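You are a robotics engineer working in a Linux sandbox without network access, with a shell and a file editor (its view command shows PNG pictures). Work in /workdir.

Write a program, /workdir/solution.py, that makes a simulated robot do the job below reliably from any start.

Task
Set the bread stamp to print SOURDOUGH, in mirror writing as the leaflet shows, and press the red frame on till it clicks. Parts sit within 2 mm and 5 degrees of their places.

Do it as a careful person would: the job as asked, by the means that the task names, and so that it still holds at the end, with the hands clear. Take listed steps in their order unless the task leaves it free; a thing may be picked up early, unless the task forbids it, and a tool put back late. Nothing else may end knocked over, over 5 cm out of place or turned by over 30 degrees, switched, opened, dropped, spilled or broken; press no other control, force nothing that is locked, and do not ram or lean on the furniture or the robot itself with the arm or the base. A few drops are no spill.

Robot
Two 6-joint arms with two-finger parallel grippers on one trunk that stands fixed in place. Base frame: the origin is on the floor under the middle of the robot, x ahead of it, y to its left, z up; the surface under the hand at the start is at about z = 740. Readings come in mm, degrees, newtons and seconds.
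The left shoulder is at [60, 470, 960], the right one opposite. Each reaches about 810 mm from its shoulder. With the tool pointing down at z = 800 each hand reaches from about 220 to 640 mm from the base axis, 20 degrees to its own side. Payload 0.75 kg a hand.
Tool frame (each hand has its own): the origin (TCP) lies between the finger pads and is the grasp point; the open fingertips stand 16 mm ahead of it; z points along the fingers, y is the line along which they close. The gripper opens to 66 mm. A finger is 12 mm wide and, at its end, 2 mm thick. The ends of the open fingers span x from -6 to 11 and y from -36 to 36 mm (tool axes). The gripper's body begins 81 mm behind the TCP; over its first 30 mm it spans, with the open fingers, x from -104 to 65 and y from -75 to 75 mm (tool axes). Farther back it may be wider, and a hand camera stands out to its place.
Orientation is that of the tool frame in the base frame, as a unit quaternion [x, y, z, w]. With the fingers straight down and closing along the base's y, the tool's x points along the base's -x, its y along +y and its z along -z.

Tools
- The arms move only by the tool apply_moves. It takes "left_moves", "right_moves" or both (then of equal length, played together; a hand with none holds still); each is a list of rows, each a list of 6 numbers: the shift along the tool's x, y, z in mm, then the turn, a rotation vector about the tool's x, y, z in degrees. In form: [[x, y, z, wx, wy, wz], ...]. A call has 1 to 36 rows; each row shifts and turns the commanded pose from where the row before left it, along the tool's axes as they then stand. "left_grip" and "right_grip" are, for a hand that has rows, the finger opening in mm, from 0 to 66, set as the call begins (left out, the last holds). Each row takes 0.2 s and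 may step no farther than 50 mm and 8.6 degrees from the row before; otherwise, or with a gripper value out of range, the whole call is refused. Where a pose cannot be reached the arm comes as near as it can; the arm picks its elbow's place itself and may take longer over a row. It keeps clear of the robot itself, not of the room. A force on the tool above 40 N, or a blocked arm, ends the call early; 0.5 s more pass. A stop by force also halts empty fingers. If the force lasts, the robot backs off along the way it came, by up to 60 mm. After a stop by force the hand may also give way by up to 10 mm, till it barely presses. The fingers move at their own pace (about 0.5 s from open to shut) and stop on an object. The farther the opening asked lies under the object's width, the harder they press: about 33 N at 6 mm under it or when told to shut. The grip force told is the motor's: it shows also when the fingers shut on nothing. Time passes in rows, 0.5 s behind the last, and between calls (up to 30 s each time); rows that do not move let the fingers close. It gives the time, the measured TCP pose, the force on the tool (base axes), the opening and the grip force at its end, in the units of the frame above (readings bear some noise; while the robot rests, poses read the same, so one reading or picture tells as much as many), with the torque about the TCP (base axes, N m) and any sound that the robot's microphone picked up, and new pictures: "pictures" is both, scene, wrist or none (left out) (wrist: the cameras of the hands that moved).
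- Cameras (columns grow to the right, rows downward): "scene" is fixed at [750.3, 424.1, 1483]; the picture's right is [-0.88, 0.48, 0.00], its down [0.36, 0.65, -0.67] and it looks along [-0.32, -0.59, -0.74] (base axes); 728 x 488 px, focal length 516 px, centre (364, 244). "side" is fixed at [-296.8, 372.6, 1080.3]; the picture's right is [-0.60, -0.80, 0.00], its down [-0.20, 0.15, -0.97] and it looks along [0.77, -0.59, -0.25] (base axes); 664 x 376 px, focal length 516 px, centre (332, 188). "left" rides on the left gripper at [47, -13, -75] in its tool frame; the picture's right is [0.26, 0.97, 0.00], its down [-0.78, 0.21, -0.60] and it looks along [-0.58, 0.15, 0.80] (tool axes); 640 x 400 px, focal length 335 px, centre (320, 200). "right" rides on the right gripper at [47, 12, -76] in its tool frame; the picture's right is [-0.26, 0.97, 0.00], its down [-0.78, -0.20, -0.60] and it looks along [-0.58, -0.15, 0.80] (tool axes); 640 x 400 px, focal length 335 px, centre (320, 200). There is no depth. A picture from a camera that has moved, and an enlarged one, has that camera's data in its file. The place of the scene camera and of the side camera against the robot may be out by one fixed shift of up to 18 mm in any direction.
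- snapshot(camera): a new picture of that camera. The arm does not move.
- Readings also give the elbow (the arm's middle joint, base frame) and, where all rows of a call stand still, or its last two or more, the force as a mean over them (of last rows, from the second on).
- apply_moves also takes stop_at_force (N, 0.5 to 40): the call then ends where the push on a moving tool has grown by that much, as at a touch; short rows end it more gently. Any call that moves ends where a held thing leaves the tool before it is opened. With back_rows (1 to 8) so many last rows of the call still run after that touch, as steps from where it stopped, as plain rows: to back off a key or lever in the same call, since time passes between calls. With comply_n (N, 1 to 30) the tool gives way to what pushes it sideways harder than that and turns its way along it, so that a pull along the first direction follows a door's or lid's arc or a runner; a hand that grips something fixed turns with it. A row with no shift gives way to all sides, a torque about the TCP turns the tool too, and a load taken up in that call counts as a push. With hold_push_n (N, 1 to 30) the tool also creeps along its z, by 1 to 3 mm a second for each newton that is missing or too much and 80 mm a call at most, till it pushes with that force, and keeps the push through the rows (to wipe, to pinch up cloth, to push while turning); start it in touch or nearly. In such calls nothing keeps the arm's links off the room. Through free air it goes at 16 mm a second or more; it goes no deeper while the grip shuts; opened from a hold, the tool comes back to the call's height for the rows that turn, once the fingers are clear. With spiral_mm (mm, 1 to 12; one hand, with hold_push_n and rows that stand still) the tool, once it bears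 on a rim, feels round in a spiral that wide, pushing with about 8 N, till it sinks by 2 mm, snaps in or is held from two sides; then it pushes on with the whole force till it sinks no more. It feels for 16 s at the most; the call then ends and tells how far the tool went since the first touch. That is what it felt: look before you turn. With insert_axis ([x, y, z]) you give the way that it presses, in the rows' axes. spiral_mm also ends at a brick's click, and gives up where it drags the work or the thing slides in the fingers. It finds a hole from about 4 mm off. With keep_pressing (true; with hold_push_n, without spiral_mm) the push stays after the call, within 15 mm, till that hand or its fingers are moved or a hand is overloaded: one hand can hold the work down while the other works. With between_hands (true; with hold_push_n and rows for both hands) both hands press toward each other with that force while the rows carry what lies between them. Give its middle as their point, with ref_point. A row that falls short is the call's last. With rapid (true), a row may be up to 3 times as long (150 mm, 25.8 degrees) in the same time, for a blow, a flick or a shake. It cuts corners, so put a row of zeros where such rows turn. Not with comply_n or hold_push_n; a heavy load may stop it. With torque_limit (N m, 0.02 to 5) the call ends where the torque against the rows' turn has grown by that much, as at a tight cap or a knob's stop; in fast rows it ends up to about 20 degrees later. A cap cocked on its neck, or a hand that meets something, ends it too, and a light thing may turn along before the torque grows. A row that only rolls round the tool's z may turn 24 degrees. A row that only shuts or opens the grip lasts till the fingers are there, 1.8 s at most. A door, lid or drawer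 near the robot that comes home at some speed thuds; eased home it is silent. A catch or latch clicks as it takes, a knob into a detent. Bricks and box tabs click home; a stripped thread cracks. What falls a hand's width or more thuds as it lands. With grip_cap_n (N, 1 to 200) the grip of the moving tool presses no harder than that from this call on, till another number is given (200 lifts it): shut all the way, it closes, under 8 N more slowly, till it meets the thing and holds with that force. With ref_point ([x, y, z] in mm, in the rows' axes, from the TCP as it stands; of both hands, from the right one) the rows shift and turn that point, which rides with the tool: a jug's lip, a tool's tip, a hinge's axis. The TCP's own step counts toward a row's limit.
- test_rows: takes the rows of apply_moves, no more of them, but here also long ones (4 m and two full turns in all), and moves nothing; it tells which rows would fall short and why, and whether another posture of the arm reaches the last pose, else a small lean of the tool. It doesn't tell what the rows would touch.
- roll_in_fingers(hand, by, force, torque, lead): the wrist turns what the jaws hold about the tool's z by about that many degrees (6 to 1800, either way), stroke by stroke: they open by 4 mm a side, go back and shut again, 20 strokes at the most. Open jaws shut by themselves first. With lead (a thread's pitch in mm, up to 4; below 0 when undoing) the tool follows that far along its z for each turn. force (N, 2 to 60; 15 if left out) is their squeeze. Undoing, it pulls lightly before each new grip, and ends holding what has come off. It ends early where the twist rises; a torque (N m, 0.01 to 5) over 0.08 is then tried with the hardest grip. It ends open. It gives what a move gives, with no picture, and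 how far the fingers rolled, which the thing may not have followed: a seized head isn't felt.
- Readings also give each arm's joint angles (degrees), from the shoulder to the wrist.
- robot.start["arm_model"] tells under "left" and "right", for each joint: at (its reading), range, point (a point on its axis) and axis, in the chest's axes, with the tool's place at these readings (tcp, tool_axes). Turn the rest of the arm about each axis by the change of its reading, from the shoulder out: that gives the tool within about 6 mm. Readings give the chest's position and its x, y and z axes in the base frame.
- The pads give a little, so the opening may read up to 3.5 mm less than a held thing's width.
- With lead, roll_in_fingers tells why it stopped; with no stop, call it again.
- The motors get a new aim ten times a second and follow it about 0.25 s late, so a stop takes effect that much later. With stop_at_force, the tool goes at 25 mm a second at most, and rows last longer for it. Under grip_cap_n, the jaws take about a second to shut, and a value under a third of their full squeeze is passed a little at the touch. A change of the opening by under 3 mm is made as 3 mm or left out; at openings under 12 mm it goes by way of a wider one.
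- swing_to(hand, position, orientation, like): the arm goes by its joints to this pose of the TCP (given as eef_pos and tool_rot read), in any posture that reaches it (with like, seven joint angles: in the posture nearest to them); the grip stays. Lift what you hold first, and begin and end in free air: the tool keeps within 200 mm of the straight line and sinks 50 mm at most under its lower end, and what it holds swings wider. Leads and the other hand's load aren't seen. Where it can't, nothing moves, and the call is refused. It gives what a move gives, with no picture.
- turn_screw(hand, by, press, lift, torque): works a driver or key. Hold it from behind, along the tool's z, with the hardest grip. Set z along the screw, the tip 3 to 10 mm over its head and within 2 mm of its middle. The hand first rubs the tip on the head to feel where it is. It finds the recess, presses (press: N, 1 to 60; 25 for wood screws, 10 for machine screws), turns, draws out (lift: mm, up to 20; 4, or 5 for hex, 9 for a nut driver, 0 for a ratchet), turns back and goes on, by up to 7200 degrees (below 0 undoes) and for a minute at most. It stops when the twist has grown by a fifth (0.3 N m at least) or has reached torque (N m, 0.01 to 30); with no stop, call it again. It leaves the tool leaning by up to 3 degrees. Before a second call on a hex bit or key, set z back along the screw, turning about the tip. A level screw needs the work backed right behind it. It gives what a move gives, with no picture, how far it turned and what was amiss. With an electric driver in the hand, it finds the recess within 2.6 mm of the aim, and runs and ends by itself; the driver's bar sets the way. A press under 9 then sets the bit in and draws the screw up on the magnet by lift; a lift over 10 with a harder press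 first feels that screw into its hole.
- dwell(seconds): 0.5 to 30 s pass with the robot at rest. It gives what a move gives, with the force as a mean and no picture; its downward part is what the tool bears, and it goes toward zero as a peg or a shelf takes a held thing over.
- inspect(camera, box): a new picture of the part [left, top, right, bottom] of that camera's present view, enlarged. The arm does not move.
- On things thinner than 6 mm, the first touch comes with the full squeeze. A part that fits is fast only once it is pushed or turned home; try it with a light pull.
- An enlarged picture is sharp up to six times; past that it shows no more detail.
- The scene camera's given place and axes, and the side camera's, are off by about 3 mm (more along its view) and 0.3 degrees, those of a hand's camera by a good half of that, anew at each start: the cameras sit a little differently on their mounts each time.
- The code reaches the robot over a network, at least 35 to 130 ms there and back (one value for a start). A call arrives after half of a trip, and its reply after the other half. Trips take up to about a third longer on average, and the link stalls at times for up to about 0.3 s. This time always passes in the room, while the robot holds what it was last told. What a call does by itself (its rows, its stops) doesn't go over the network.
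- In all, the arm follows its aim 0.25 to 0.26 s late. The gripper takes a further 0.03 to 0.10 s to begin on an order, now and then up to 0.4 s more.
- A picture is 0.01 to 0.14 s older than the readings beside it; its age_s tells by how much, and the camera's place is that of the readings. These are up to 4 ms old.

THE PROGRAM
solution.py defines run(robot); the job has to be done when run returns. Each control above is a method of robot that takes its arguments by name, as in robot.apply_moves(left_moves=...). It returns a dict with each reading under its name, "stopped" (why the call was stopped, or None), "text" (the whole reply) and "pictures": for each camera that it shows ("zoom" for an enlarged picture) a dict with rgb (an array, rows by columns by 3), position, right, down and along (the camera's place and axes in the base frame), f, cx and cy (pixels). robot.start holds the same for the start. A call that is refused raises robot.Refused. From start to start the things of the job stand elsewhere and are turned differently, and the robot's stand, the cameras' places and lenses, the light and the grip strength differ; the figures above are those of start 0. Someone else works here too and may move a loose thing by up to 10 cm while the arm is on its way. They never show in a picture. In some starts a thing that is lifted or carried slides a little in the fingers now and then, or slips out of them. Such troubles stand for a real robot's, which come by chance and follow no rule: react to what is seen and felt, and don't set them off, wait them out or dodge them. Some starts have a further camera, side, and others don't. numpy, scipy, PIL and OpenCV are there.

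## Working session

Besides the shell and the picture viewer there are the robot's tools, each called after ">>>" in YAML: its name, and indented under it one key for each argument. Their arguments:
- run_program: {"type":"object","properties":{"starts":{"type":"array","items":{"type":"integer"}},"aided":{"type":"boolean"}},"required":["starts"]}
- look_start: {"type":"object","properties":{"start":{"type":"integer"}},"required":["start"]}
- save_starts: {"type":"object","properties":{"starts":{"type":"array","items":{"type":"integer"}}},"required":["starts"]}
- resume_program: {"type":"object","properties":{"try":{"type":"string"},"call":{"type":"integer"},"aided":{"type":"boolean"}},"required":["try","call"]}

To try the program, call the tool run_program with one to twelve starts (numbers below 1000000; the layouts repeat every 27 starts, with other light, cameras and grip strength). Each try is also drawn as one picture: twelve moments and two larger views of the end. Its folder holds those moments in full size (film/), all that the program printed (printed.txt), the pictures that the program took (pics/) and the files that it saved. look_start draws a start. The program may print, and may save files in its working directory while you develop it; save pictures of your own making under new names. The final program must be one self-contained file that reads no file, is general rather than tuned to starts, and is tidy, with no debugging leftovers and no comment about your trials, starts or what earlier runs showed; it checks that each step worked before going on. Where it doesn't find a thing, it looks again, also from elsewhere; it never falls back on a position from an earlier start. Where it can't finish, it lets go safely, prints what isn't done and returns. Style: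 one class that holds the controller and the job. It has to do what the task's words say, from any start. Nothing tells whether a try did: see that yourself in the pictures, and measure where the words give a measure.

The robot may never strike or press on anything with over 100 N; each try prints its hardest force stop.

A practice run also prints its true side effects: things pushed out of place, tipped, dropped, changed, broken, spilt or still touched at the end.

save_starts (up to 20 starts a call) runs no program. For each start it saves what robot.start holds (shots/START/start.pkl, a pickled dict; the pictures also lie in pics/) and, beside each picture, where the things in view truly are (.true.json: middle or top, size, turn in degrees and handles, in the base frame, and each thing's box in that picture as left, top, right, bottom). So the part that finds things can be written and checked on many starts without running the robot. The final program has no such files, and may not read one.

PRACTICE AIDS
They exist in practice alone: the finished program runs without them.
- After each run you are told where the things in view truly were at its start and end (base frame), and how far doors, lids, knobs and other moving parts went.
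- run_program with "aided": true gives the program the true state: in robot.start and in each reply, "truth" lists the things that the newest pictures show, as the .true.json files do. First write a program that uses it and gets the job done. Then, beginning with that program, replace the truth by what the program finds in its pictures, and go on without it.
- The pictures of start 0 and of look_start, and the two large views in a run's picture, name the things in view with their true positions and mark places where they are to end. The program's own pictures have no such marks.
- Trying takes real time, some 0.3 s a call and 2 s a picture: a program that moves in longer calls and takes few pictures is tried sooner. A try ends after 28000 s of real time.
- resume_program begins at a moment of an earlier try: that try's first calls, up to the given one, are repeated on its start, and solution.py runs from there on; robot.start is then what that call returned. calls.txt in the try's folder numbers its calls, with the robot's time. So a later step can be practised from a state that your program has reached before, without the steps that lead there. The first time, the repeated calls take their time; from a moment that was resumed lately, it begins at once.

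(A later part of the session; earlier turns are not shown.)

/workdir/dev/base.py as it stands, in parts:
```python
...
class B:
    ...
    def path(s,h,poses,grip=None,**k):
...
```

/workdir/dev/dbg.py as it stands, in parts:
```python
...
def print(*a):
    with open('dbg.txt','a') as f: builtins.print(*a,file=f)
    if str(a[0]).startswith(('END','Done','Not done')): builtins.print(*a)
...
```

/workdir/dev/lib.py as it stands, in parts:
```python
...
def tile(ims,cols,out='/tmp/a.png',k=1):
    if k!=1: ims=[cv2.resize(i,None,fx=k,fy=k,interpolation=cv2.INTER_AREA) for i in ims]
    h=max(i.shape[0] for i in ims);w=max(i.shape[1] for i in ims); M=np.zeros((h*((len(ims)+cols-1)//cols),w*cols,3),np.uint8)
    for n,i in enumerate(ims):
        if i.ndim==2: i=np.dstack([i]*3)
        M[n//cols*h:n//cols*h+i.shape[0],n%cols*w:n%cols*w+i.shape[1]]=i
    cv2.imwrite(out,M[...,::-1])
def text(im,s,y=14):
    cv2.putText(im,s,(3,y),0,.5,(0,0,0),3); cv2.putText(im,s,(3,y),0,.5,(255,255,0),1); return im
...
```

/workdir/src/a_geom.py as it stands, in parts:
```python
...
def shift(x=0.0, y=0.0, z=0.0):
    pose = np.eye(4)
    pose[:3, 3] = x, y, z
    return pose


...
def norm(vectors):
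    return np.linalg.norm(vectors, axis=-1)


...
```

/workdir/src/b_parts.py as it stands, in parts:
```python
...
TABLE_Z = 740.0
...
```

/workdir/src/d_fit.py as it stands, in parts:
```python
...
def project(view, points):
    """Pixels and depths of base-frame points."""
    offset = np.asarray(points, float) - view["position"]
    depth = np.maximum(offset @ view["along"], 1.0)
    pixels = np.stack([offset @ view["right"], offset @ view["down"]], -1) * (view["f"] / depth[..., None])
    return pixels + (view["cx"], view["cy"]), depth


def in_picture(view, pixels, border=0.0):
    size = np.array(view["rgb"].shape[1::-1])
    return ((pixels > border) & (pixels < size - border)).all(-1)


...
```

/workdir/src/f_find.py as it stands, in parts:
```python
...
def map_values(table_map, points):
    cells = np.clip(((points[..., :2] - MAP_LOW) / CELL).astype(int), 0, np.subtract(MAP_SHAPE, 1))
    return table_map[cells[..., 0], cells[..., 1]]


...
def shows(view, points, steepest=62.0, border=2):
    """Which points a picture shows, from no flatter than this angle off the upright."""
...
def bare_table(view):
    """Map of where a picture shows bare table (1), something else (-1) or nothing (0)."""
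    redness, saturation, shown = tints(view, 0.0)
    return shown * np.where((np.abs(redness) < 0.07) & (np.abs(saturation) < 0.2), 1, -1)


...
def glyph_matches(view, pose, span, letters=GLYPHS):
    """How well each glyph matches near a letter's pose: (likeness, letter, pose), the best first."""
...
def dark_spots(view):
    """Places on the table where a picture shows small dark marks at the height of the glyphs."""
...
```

```bash
cd /workdir && for s in 81 88 91 92; do echo == $s; grep -h "SURVEY\|TAKE\|Setback" runs/040_start$s/dbg.txt | cut -c1-260; python3 - <<E
import pickle,numpy as np
for run,rows in pickle.load(open('/tmp/p1.pkl','rb')):
    if run.endswith('start$s'):
        print('  '.join(f"{r[0]}:{r[1]}{'' if r[4] else '*'}({r[5][0,3]:.0f},{r[5][1,3]:.0f},{np.degrees(np.arctan2(r[5][1,0],r[5][0,0])):.0f})" for r in sorted([r for r in rows if r[1]],key=lambda r:r[1])))
E
done
```

```text
== 81
SURVEY t 130.1 G:299,-254,-141 Y:322,-116,-83 U:421,-302,151 U:312,-32,73 O:372,-63,-176 R:407,-152,166 E:476,-280,-96 S:491,133,3 H:383,198,133 D:550,54,-116 block:467,-115,-91 frame:589,-120,-91
TAKE left S [491. 133.] 3 spin -0 tilt -0 x -0 q [-39.  64.  50.   3.  67. -43.] cpu 48.8
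TAKE right S [372.  32.] 60 spin -0 tilt -10 x -2 q [57. 64. 52.  5. 51. -6.] cpu 50.1
TAKE right O [378. -64.] -177 spin -0 tilt -0 x -0 q [  51.   57.   65.    2.   58. -133.] cpu 71.8
TAKE right U [315. -30.] 72 spin -0 tilt -0 x -0 q [ 59.  56.  68.   3.  55. -15.] cpu 79.8
TAKE right R [ 414. -152.] 166 spin -0 tilt -0 x -0 q [  41.   51.   77.    4.   52. -128.] cpu 88.0
TAKE left D [550.  54.] -116 spin 90 tilt -21 x -0 q [-43.  70.  40.  11.  49. -22.] cpu 97.9
TAKE right D [372. -40.] -120 spin 180 tilt -0 x 0 q [53. 61. 58.  4. 62. -9.] cpu 98.8
TAKE right O [ 350. -220.] 110 spin 12 tilt -0 x -0 q [ 40.  38. 102.   4.  39. -85.] cpu 112.6
TAKE right O [372. -40.] 60 spin -0 tilt -0 x -0 q [53. 60. 58.  3. 61. -8.] cpu 113.3
TAKE right U [ 428. -302.] 151 spin -0 tilt 5 x 1 q [  25.   40.   98.   -3.   40. -124.] cpu 119.6
TAKE right G [ 315. -269.] -139 spin 180 tilt -5 x 1 q [ 37.  30. 119.   6.  27.  -9.] cpu 126.6
TAKE left H [383. 198.] 133 spin 180 tilt 30 x -5 q [-42.  63.  58.   4.  90.   3.] cpu 134.8
TAKE right frame [ 589. -120.] -91 spin 180 tilt -25 x 20 q [ 24.  77.  30.  27.  65. -74.] cpu 169.8
14:D(559,62,-115)  40:D(548,61,-114)  45:D(550,52,-116)  4:E(481,-279,-96)  12:E(483,-287,-95)  23:E(478,-287,-96)  32:E(483,-290,-96)  37:E(479,-266,-96)  2:G(293,-245,-140)  18:G(302,-253,-141)  9:H(367,188,139)  15:H(384,198,134)  44:H(385,196,133)  24:O(369,-61,-177)  30:O(369,-64,4)  8:R(412,-146,166)  25:R(404,-147,166)  31:R(406,-152,166)  16:S(494,132,-175)  35:S(497,133,-175)  41:S(493,136,5)  43:S(492,137,3)  3:U(420,-293,150)  7:U(313,-25,73)  11:U(433,-287,151)  20:U(405,-313,150)  21:U(309,-27,72)  28:U(417,-304,151)  29:U(310,-34,73)  6:Y(321,-120,-82)  22:Y(316,-112,-83)  27:Y(323,-117,-83)
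== 88
SURVEY t 140.9 G:363,-254,33 E:487,-290,-101 S:578,7,90 H:389,13,-2 U:436,11,-102 O:364,145,40 O:380,45,99 Y:327,-103,-86 R:381,-81,96 D:298,-239,123 block:508,-194,-16 frame:502,23,-99
TAKE left S [578.   7.] 90 spin -102 tilt -42 x 2 q [-48.  77.  33.  36.  40. -59.] cpu 60.2
TAKE right S [324. -16.] 0 spin -0 tilt -5 x -1 q [60. 58. 64.  0. 55. 60.] cpu 62.2
TAKE right O [380.  45.] 99 spin -0 tilt -15 x -3 q [ 53.  69.  43.  18.  58. -54.] cpu 73.2
TAKE right U [ 532. -294.] -103 spin -0 tilt -0 x -0 q [ 19.  55.  66.   5.  60. 119.] cpu 88.4
TAKE right R [382. -84.] 96 spin -0 tilt -0 x -0 q [ 48.  55.  67.   6.  58. -51.] cpu 96.6
TAKE right D [ 300. -243.] 124 spin 180 tilt -5 x 1 q [ 44.  33. 112.  -1.  38. 100.] cpu 105.4
TAKE left O [364. 145.] 40 spin 180 tilt -0 x 0 q [-47.  46.  85.  -0.  49.  94.] cpu 118.1
TAKE right O [324. -16.] 120 spin -0 tilt -0 x -0 q [ 58.  59.  60.   5.  61. -64.] cpu 118.8
TAKE right U [436.  11.] -102 spin 180 tilt -15 x 3 q [ 48.  69.  42.  14.  58. -36.] cpu 124.0
TAKE right G [ 356. -257.] 34 spin -0 tilt -0 x -0 q [ 34.  36. 105.   6.  41.  -5.] cpu 131.2
TAKE right H [389.  13.] -2 spin -0 tilt -10 x -2 q [58. 68. 41. -5. 66. 61.] cpu 138.5
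TAKE right frame [502.  23.] -99 spin 180 tilt -25 x 20 q [ 41.  76.  30.  23.  57. -49.] cpu 176.5
3:D(300,-240,123)  26:D(314,-229,121)  55:D(298,-239,123)  4:E(480,-288,-99)  24:E(477,-293,-99)  28:E(487,-290,-101)  2:G(342,-243,34)  27:G(365,-253,33)  19:H(395,-4,-1)  34:H(398,-5,-1)  39:H(380,12,-2)  44:H(391,15,-2)  10:O(375,36,99)  12:O(371,136,39)  18:O(380,45,99)  23:O(373,141,39)  36:O(377,137,40)  45:O(363,146,39)  47:O(373,52,100)  49:O(359,146,40)  50:O(373,39,100)  52:O(383,50,99)  6:R(383,-81,96)  11:R(378,-90,96)  21:R(381,-87,96)  33:R(381,-85,96)  40:R(373,-83,96)  54:R(381,-82,96)  13:S(583,-5,91)  16:S(570,-5,91)  42:S(579,6,90)  8:U(438,-13,-101)  20:U(446,-1,-101)  31:U(441,-3,-101)  41:U(435,4,-102)  46:U(436,9,-102)  5:Y(329,-104,-86)  9:Y(324,-113,-86)  22:Y(328,-109,-87)  32:Y(329,-109,-87)  53:Y(328,-104,-86)
== 91
SURVEY t 147.1 E:482,-336,-100 Y:327,-157,-89 D:380,-228,74 R:427,-338,-18 U:469,-387,-91 H:334,-52,145 O:355,-13,47 S:382,-99,2 U:486,73,-78 block:492,-110,-103 frame:590,-167,-92
TAKE right S [382. -99.] 2 spin -0 tilt -0 x -0 q [46. 54. 72.  8. 54. 39.] cpu 50.6
TAKE right O [345. -10.] 49 spin -0 tilt -0 x -0 q [57. 59. 62.  5. 53.  5.] cpu 79.9
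TAKE right U [ 458. -390.] -92 spin -0 tilt -0 x -0 q [ 8. 43. 94.  8. 47. 95.] cpu 87.3
TAKE right R [ 433. -327.] -17 spin -0 tilt -0 x -0 q [18. 41. 96. 10. 46. 28.] cpu 94.5
TAKE right D [ 375. -224.] 77 spin -0 tilt 5 x 1 q [ 36.  42.  94.   5.  48. -44.] cpu 105.9
TAKE right O [ 397. -160.] 116 spin -0 tilt -10 x -2 q [ 35.  48.  84.  22.  49. -95.] cpu 117.3
TAKE left U [474.  77.] -77 spin -0 tilt -7 x -1 q [-41.  65.  50.  -9.  59.  41.] cpu 123.6
TAKE right U [396.   8.] -90 spin -0 tilt 10 x 2 q [ 50.  65.  50.  15.  57. 134.] cpu 124.4
TAKE right G [ 295. -287.] -125 spin 90 tilt 7 x 0 q [ 29.  30. 118.  20.  39.  48.] cpu 131.7
TAKE right G [396.   8.] 180 spin 180 tilt -20 x 4 q [ 60.  63.  54. -17.  53.  69.] cpu 132.5
TAKE right H [327. -58.] 145 spin -0 tilt -25 x -5 q [  44.   57.   70.   36.   64. -120.] cpu 140.6
Setback: the H is not where it was
TAKE right H [ 386. -125.] 143 spin 180 tilt -25 x 5 q [ 55.  51.  79. -24.  53. 107.] cpu 142.9
TAKE right frame [ 590. -167.] -92 spin 180 tilt -20 x 19 q [ 20.  74.  35.  26.  68. -76.] cpu 177.8
Setback: the block cannot be made out
TAKE right frame [ 324. -424.] 90 spin 180 tilt -15 x -12 q [ 14.  28. 123. -15.  37. 116.] cpu 214.9
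Setback: the frame is upside down
TAKE right frame [ 348. -424.] 90 spin -90 tilt 38 x -104 q [-9. 53. 87. -3. 83. -9.] cpu 237.0
TAKE right frame [ 563. -431.] 34 spin -0 tilt -5 x -1 q [  2.  54.  74.   7.  46. -36.] cpu 244.9
Setback: the frame is upside down
Setback: the right arm was stopped: stopped in row 11 (right hand): the held thing left the tool; the commanded pose is now the measured one
Setback: the frame is not in the fingers
TAKE right frame [ 569. -420.] 62 spin -90 tilt 38 x -104 q [-12.  79.  30.  15. 108.  14.] cpu 276.4
Setback: the fingers did not close well on the frame
TAKE right frame [ 579. -417.] 65 spin 180 tilt -0 x 0 q [  3.  58.  63.   7.  59. 116.] cpu 280.6
TAKE right frame [ 420. -520.] 30 spin -90 tilt 38 x 104 q [-13.  70.  52.  30.  92.  39.] cpu 286.0
TAKE right frame [ 397. -107.] 95 spin -0 tilt -0 x -0 q [ 44.  53.  72.   9.  54. -56.] cpu 305.3
2:D(360,-203,74)  18:D(393,-223,73)  21:D(378,-228,74)  11:E(482,-334,-100)  16:G(307,-289,-126)  6:H(332,-63,143)  24:H(340,-58,141)  33:H(334,-50,145)  7:O(352,-16,47)  25:O(361,-10,45)  32:O(347,-7,49)  44:O(337,-22,47)  3:R(428,-333,-18)  12:R(437,-327,-16)  17:R(442,-336,-19)  23:R*(426,-338,-18)  8:S(379,-104,1)  26:S(386,-100,0)  45:S*(378,-95,2)  10:U(477,-377,-91)  14:U(472,60,-77)  22:U(495,71,-80)  29:U(486,-380,-91)  31:U(478,88,-77)  35:U(478,80,-77)  38:U(471,77,-76)  40:U(477,86,-77)  46:U(486,75,-78)  5:Y(316,-170,-87)  20:Y(316,-157,-89)
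== 92
SURVEY t 133.6 D:328,-324,21 Y:331,-195,-89 U:612,-54,10 O:647,-104,32 U:374,-48,-143 H:284,-107,160 E:490,-386,-102 S:441,73,163 R:402,73,152 O:469,-59,32 block:434,-239,-107 frame:558,-256,-87
TAKE left S [441.  73.] 163 spin -0 tilt -0 x -0 q [-47.  64.  50.   2.  65. 150.] cpu 53.8
TAKE right S [324.  32.] -150 spin -0 tilt 5 x 1 q [  63.   62.   55.   -2.   56. -146.] cpu 55.1
TAKE right O [469. -59.] 32 spin -0 tilt -5 x -1 q [44. 66. 47.  2. 61. 12.] cpu 65.8
Setback: the O is not where it was
TAKE right O [574. -52.] 28 spin -0 tilt -30 x -6 q [40. 69. 47. -7. 34. 18.] cpu 72.6
TAKE right U [370. -52.] -143 spin 180 tilt -0 x 0 q [53. 58. 65.  3. 56. 14.] cpu 80.2
TAKE left R [412.  66.] 151 spin 90 tilt -0 x -0 q [-49.  61.  57.   1.  62.  69.] cpu 89.8
TAKE right R [324. -16.] -120 spin 180 tilt -0 x 0 q [59. 58. 63.  2. 57. -2.] cpu 91.4
TAKE right D [ 328. -324.] 21 spin -0 tilt 5 x 1 q [ 26.  31. 116.   6.  37.   0.] cpu 99.2
TAKE right O [ 647. -104.] 32 spin -0 tilt -30 x -6 q [31. 76. 32.  5. 40. -3.] cpu 112.0
TAKE right U [610. -59.] 10 spin 12 tilt -35 x -6 q [ 39.  73.  42. -15.  31.  28.] cpu 117.7
TAKE right U [372. -88.] -60 spin -0 tilt -0 x -0 q [ 49.  53.  74.   5.  50. 106.] cpu 118.7
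TAKE right G [ 276. -326.] 176 spin -0 tilt -10 x -2 q [  26.   27.  123.   15.   39. -162.] cpu 128.4
TAKE right H [ 284. -107.] 160 spin 180 tilt -0 x 0 q [57. 43. 92.  4. 42. 74.] cpu 136.4
TAKE right frame [ 558. -256.] -87 spin -0 tilt -0 x -0 q [ 22.  64.  53.   4.  63. 107.] cpu 173.5
4:D(322,-329,21)  19:D(322,-315,21)  12:E(482,-384,-101)  17:E(496,-396,-102)  21:E(476,-385,-102)  36:E(495,-391,-101)  38:E*(491,-382,-102)  3:H(288,-109,160)  30:H(283,-106,160)  5:O*(484,-67,29)  7:O(470,-67,30)  10:O*(638,-107,32)  15:O(469,-67,32)  22:O(660,-104,31)  26:O(476,-64,30)  27:O(646,-104,32)  45:O(469,-59,32)  8:R(407,65,151)  28:R(414,73,150)  34:R(405,68,153)  40:R(399,73,153)  44:R(403,76,152)  14:S(448,69,163)  33:S(448,74,164)  41:S(441,70,163)  43:S(442,76,163)  9:U(607,-56,11)  23:U(384,-43,-144)  25:U(608,-55,10)  29:U(373,-49,-143)  2:Y(322,-189,-89)  20:Y(333,-192,-89)
```

```bash
cd /workdir && cat > dev/t33.py <<'E'
exec(open('/workdir/dev/lib.py').read())
ims=[]
for s,name,x,y in ((81,'O',350,-220),(88,'U',532,-294),(91,'O',397,-160),(91,'G',300,-287),(92,'G',276,-326)):
    views=pickle.load(open(f'runs/040_start{s}/ov.pkl','rb'))[0]; p=np.array([x,y,TABLE_Z+25.]); k=0
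    for v in views:
        px=project(v,p)[0]
        if not in_picture(v,px): continue
        sh=bool(shows(v,p[None])[0])
        bare=ndimage.uniform_filter((bare_table(v)>=0).astype(float),17)
        spots=dark_spots(v); near=[q for q in spots if norm(q[:2]-p[:2])<35]
        info=[(q[:2].tolist(),round(float(map_values(bare,q)),2),[round(float(m[0]),2) for m in glyph_matches(v,shift(*q),8)[:1]]) for q in near]
        print(s,name,v['n'],'shown',sh,px.round(),info)
        if k<6:
            im=v['rgb'].copy(); cv2.circle(im,tuple(px.astype(int).tolist()),34,(0,255,0),1); ims.append(text(im,f'{s} {name} v{v["n"]}')); k+=1
    ims+= [np.zeros_like(views[0]['rgb'])]*(6-k)
tile(ims,6,'/tmp/a.png',0.52)
E
python3 dev/t33.py
```

```text
81 O 1 shown True [389. 113.] [([346.0, -218.0], 0.88, [0.53])]
81 O 19 shown False [438. 169.] []
81 O 26 shown False [501. 199.] []
81 O 36 shown False [565. 181.] []
88 U 1 shown True [336. 286.] [([514.0, -290.0], 0.8, [0.52])]
88 U 14 shown False [481. 211.] []
88 U 25 shown False [170. 353.] []
88 U 29 shown False [497. 253.] []
88 U 30 shown True [422. 108.] []
88 U 37 shown True [605.  62.] [([502.0, -286.0], 0.96, [0.43]), ([538.0, -290.0], 0.95, [0.48])]
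91 O 1 shown False [444. 180.] [([402.0, -170.0], 0.94, [0.63])]
91 O 4 shown True [343.  15.] []
91 O 19 shown True [360. 222.] [([410.0, -174.0], 0.9, [0.49])]
91 O 30 shown False [532. 333.] []
91 O 43 shown False [471. 158.] []
91 G 1 shown True [339.  22.] [([306.0, -294.0], 0.91, [0.54])]
91 G 15 shown True [383. 305.] [([302.0, -286.0], 0.91, [0.86]), ([310.0, -310.0], 0.97, [0.55])]
91 G 19 shown False [518. 122.] []
92 G 16 shown True [519.  63.] [([246.0, -330.0], 0.54, [0.53]), ([294.0, -338.0], 0.87, [0.42])]
92 G 18 shown False [498. 302.] []
92 G 37 shown True [49.  6.] []
```

View /tmp/a.png

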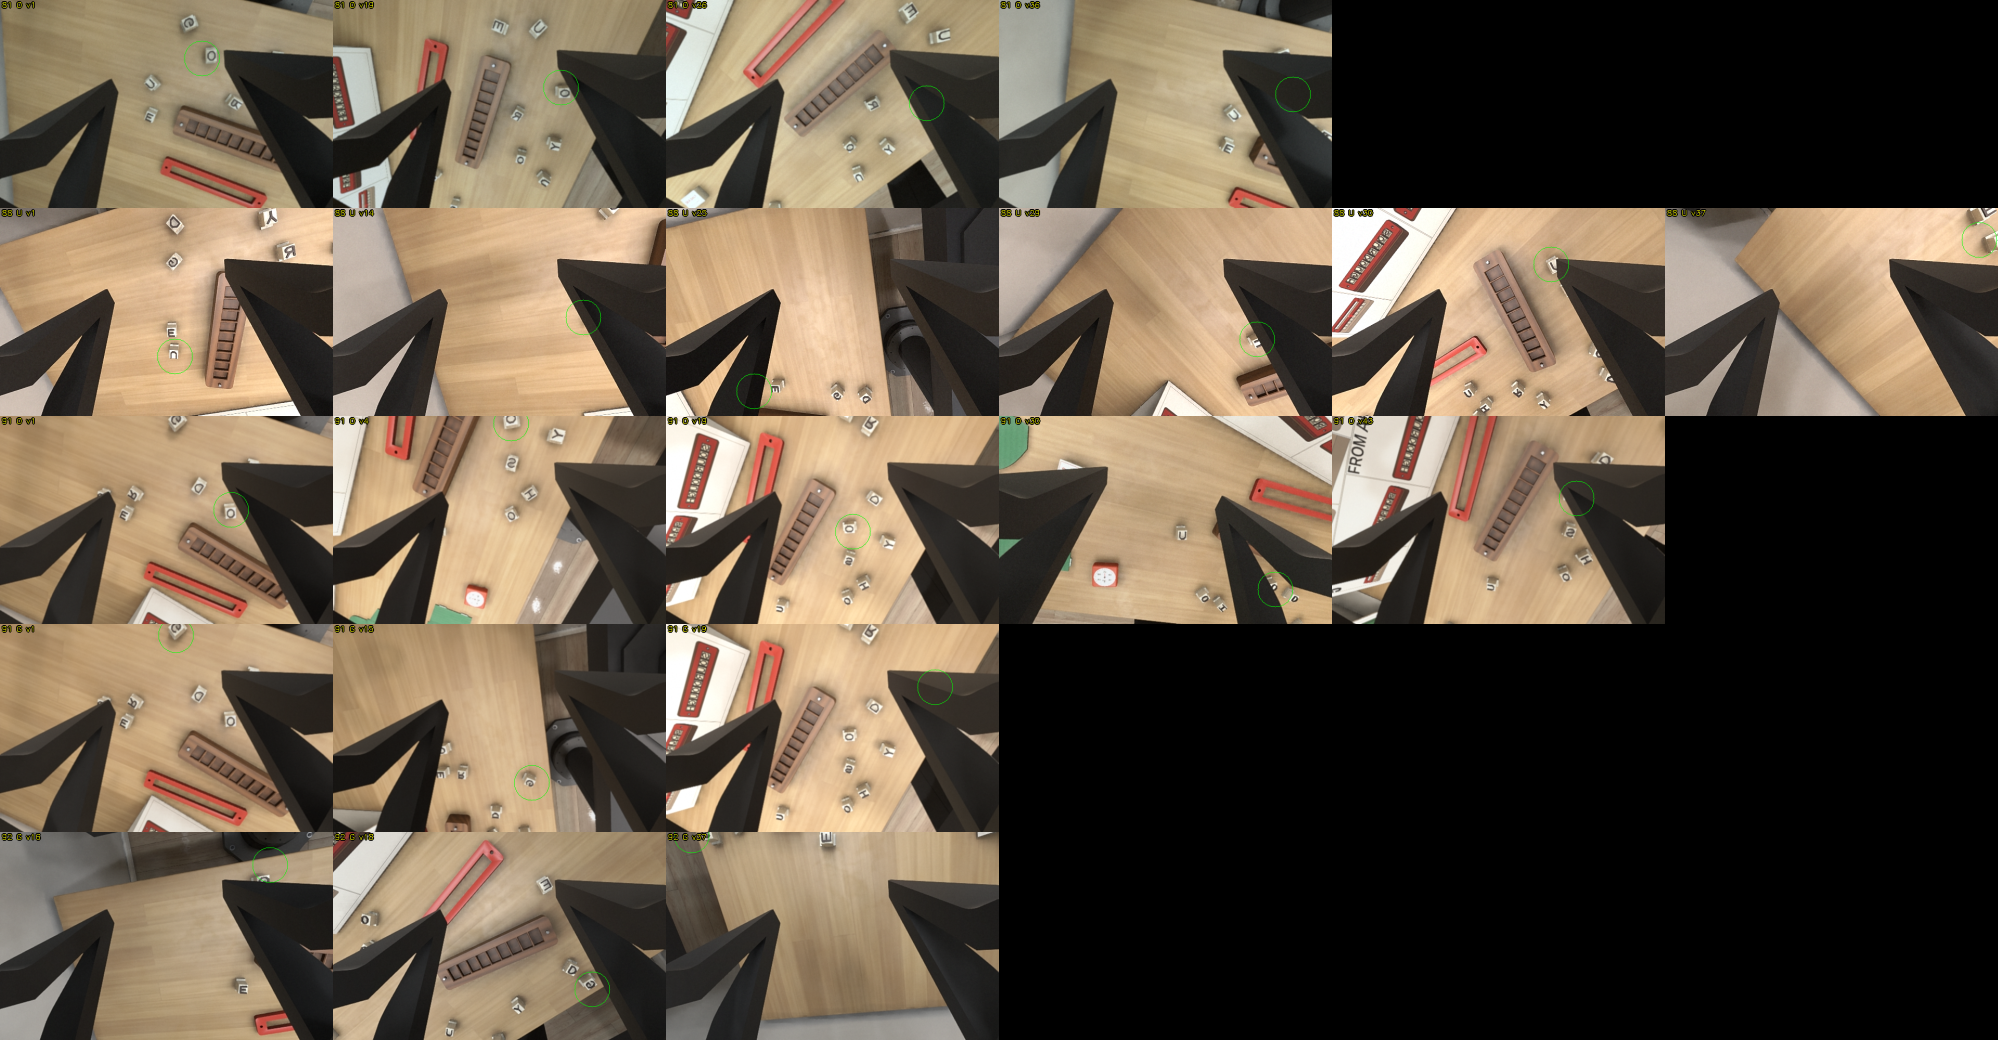

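```bash
cd /workdir && cat > dev/t34.py <<'E'
exec(open('/workdir/dev/lib.py').read())
tot={}
for run in sys.argv[1:]:
    views,letters,_,_=pickle.load(open(run+'/ov.pkl','rb')); line=[]
    for span in (8,14):
        n=dup=far=0; t=time.process_time(); names=[]
        for v in views:
            bare=ndimage.uniform_filter((bare_table(v)>=0).astype(float),17)
            g=[glyph_matches(v,shift(*s),span)[0] for s in dark_spots(v) if map_values(bare,s)>0.4]
            kept=[]
            for like,l,p in sorted(g,key=lambda m:-m[0]):
                if like<0.68: break
                if any(norm((p-q)[:2,3])<12 for q in kept): dup+=1; continue
                kept.append(p); n+=1
                if min(norm((p-x['pose'])[:2,3]) for x in letters)>35: far+=1; names.append((v['n'],l,round(float(like),2),p[:2,3].round().tolist()))
        line.append(f'span {span}: {n} dup {dup} cpu {time.process_time()-t:.1f} other {names}')
    print(run[5:],len(views),' | '.join(line),flush=True)
E
export OMP_NUM_THREADS=1 OPENBLAS_NUM_THREADS=1
(timeout 560 python3 dev/t34.py runs/040_* runs/036_start7[0-4] > /tmp/p1.txt 2>&1 &
timeout 560 python3 dev/t34.py runs/041_* runs/036_start69 runs/036_start7[5-9] runs/036_start80 > /tmp/p2.txt 2>&1; wait); cat /tmp/p1.txt /tmp/p2.txt
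```

```text
040_start81 14 span 8: 35 dup 0 cpu 6.7 other [] | span 14: 36 dup 0 cpu 10.0 other [(1, 'O', 0.93, [342.0, -208.0])]
040_start82 8 span 8: 21 dup 0 cpu 3.9 other [] | span 14: 22 dup 0 cpu 7.1 other [(20, 'Y', 0.71, [567.0, -224.0])]
040_start83 7 span 8: 31 dup 0 cpu 3.7 other [(24, 'Y', 0.71, [502.0, -157.0])] | span 14: 31 dup 0 cpu 6.1 other [(24, 'Y', 0.71, [502.0, -157.0])]
040_start84 7 span 8: 20 dup 0 cpu 3.9 other [] | span 14: 21 dup 0 cpu 6.5 other []
040_start85 8 span 8: 28 dup 0 cpu 4.3 other [] | span 14: 28 dup 1 cpu 6.4 other []
040_start86 7 span 8: 21 dup 0 cpu 3.6 other [] | span 14: 21 dup 0 cpu 6.4 other []
040_start87 7 span 8: 26 dup 0 cpu 4.2 other [] | span 14: 26 dup 0 cpu 6.8 other []
040_start88 14 span 8: 43 dup 0 cpu 7.1 other [] | span 14: 46 dup 0 cpu 11.7 other [(1, 'U', 0.86, [528.0, -295.0])]
040_start89 7 span 8: 26 dup 0 cpu 4.1 other [] | span 14: 26 dup 0 cpu 6.6 other []
040_start90 7 span 8: 27 dup 0 cpu 3.4 other [] | span 14: 28 dup 1 cpu 5.2 other []
040_start91 14 span 8: 31 dup 0 cpu 6.2 other [(15, 'G', 0.86, [305.0, -287.0]), (19, 'Y', 0.68, [452.0, -222.0])] | span 14: 33 dup 0 cpu 9.4 other [(1, 'O', 0.9, [404.0, -158.0]), (15, 'G', 0.86, [305.0, -287.0]), (19, 'O', 0.94, [406.0, -163.0]), (19, 'Y', 0.68, [452.0, -222.0])]
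040_start92 14 span 8: 33 dup 0 cpu 6.4 other [] | span 14: 33 dup 1 cpu 11.2 other []
036_start70 7 span 8: 27 dup 0 cpu 3.9 other [] | span 14: 27 dup 0 cpu 7.3 other []
036_start71 7 span 8: 28 dup 0 cpu 4.5 other [] | span 14: 28 dup 0 cpu 7.4 other []
036_start72 7 span 8: 25 dup 0 cpu 4.1 other [] | span 14: 25 dup 1 cpu 6.4 other []
036_start73 7 span 8: 23 dup 0 cpu 3.3 other [] | span 14: 23 dup 0 cpu 5.3 other []
036_start74 7 span 8: 26 dup 0 cpu 3.4 other [(13, 'Y', 0.68, [479.0, -261.0]), (31, 'Y', 0.72, [580.0, -380.0])] | span 14: 26 dup 2 cpu 5.9 other [(13, 'Y', 0.68, [479.0, -261.0]), (31, 'Y', 0.72, [580.0, -380.0])]
041_start100 8 span 8: 27 dup 0 cpu 4.5 other [] | span 14: 28 dup 0 cpu 7.0 other []
041_start101 7 span 8: 24 dup 0 cpu 3.7 other [] | span 14: 24 dup 2 cpu 6.9 other []
041_start102 7 span 8: 24 dup 0 cpu 4.0 other [] | span 14: 24 dup 0 cpu 7.1 other []
041_start93 7 span 8: 25 dup 0 cpu 4.1 other [] | span 14: 25 dup 1 cpu 6.6 other []
041_start94 7 span 8: 20 dup 0 cpu 3.3 other [] | span 14: 22 dup 0 cpu 4.8 other []
041_start95 8 span 8: 25 dup 0 cpu 4.0 other [] | span 14: 26 dup 1 cpu 6.8 other []
041_start96 8 span 8: 24 dup 0 cpu 3.7 other [] | span 14: 24 dup 0 cpu 5.9 other []
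041_start97 7 span 8: 23 dup 0 cpu 3.8 other [] | span 14: 23 dup 0 cpu 6.9 other []
041_start98 7 span 8: 24 dup 0 cpu 4.0 other [] | span 14: 24 dup 1 cpu 6.8 other []
041_start99 7 span 8: 23 dup 0 cpu 4.1 other [] | span 14: 23 dup 0 cpu 6.1 other []
036_start69 7 span 8: 26 dup 0 cpu 4.2 other [] | span 14: 27 dup 1 cpu 7.5 other [(13, 'Y', 0.68, [564.0, -114.0])]
036_start75 7 span 8: 23 dup 0 cpu 4.2 other [(20, 'Y', 0.69, [555.0, -159.0])] | span 14: 24 dup 1 cpu 7.1 other [(20, 'Y', 0.69, [555.0, -159.0])]
036_start76 7 span 8: 23 dup 0 cpu 3.4 other [] | span 14: 23 dup 0 cpu 5.8 other []
036_start77 7 span 8: 30 dup 0 cpu 4.5 other [] | span 14: 30 dup 0 cpu 7.2 other []
036_start78 7 span 8: 25 dup 0 cpu 3.2 other [(23, 'Y', 0.69, [488.0, -143.0])] | span 14: 25 dup 1 cpu 5.7 other [(23, 'Y', 0.69, [488.0, -143.0])]
036_start79 7 span 8: 22 dup 0 cpu 3.5 other [] | span 14: 22 dup 0 cpu 6.0 other []
036_start80 8 span 8: 28 dup 0 cpu 4.2 other [] | span 14: 28 dup 0 cpu 7.7 other []
```

```bash
cd /workdir && tail -n 110 runs/042_start104/calls.txt | awk '{printf "%s:%s:%s  ", $1,$2,substr($4,1,4)} END {print ""}'; python3 - <<'E'
from PIL import Image, ImageDraw
import glob,json,os
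fs=sorted(glob.glob("runs/042_start104/pics/*.png"))[-42:]
W,H=320,200
sheet=Image.new("RGB",(6*W,7*H))
for k,f in enumerate(fs):
    im=Image.open(f).convert("RGB").resize((W,H)); d=json.load(open(f[:-3]+'json'))
    ImageDraw.Draw(im).text((4,4),os.path.basename(f)[:-4]+' '+str(d['position']),fill=(255,255,0))
    sheet.paste(im,((k%6)*W,(k//6)*H))
sheet.save("/tmp/s104.png")
E
```

```text
364:533.5:appl  365:535.5:appl  366:535.6:insp  367:536.6:swin  368:539.7:appl  369:539.7:snap  370:544.1:appl  371:544.2:snap  372:546.6:appl  373:548.7:appl  374:550.0:appl  375:551.6:appl  376:551.7:snap  377:552.0:insp  378:552.9:swin  379:556.1:appl  380:556.2:snap  381:562.5:appl  382:562.7:snap  383:564.5:appl  384:564.6:snap  385:566.7:appl  386:566.8:snap  387:569.2:appl  388:569.3:snap  389:571.2:appl  390:571.3:snap  391:573.3:appl  392:573.4:snap  393:576.2:appl  394:576.2:snap  395:580.6:appl  396:582.4:appl  397:582.5:snap  398:586.8:appl  399:588.6:appl  400:588.7:snap  401:593.0:appl  402:594.8:appl  403:594.9:snap  404:596.4:swin  405:602.5:appl  406:602.5:snap  407:604.2:appl  408:605.8:appl  409:607.4:appl  410:608.6:appl  411:609.9:appl  412:611.9:appl  413:612.8:swin  414:615.8:appl  415:615.8:snap  416:619.0:insp  417:620.0:swin  418:621.8:appl  419:621.9:snap  420:626.0:insp  421:627.0:swin  422:628.8:appl  423:628.9:snap  424:633.9:insp  425:635.0:swin  426:636.8:appl  427:636.9:snap  428:642.6:insp  429:643.6:swin  430:651.5:appl  431:653.7:appl  432:653.7:snap  433:657.8:appl  434:657.9:snap  435:659.5:appl  436:661.5:appl  437:662.9:appl  438:664.5:appl  439:664.5:snap  440:664.8:insp  441:665.7:swin  442:673.5:appl  443:675.9:appl  444:676.0:snap  445:682.9:appl  446:682.9:snap  447:685.3:appl  448:685.5:snap  449:687.3:appl  450:687.4:snap  451:691.8:appl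  452:691.9:snap  453:693.6:appl  454:697.6:appl  455:697.7:snap  456:699.9:appl  457:699.9:snap  458:701.5:appl  459:702.9:appl  460:704.8:appl  461:705.6:swin  462:707.2:appl  463:707.3:snap  464:714.0:appl  465:714.1:snap  466:716.8:appl  467:718.5:appl  468:719.4:swin  469:721.4:appl  470:722.2:swin  471:723.8:appl  472:724.6:swin  473:729.0:appl  
```

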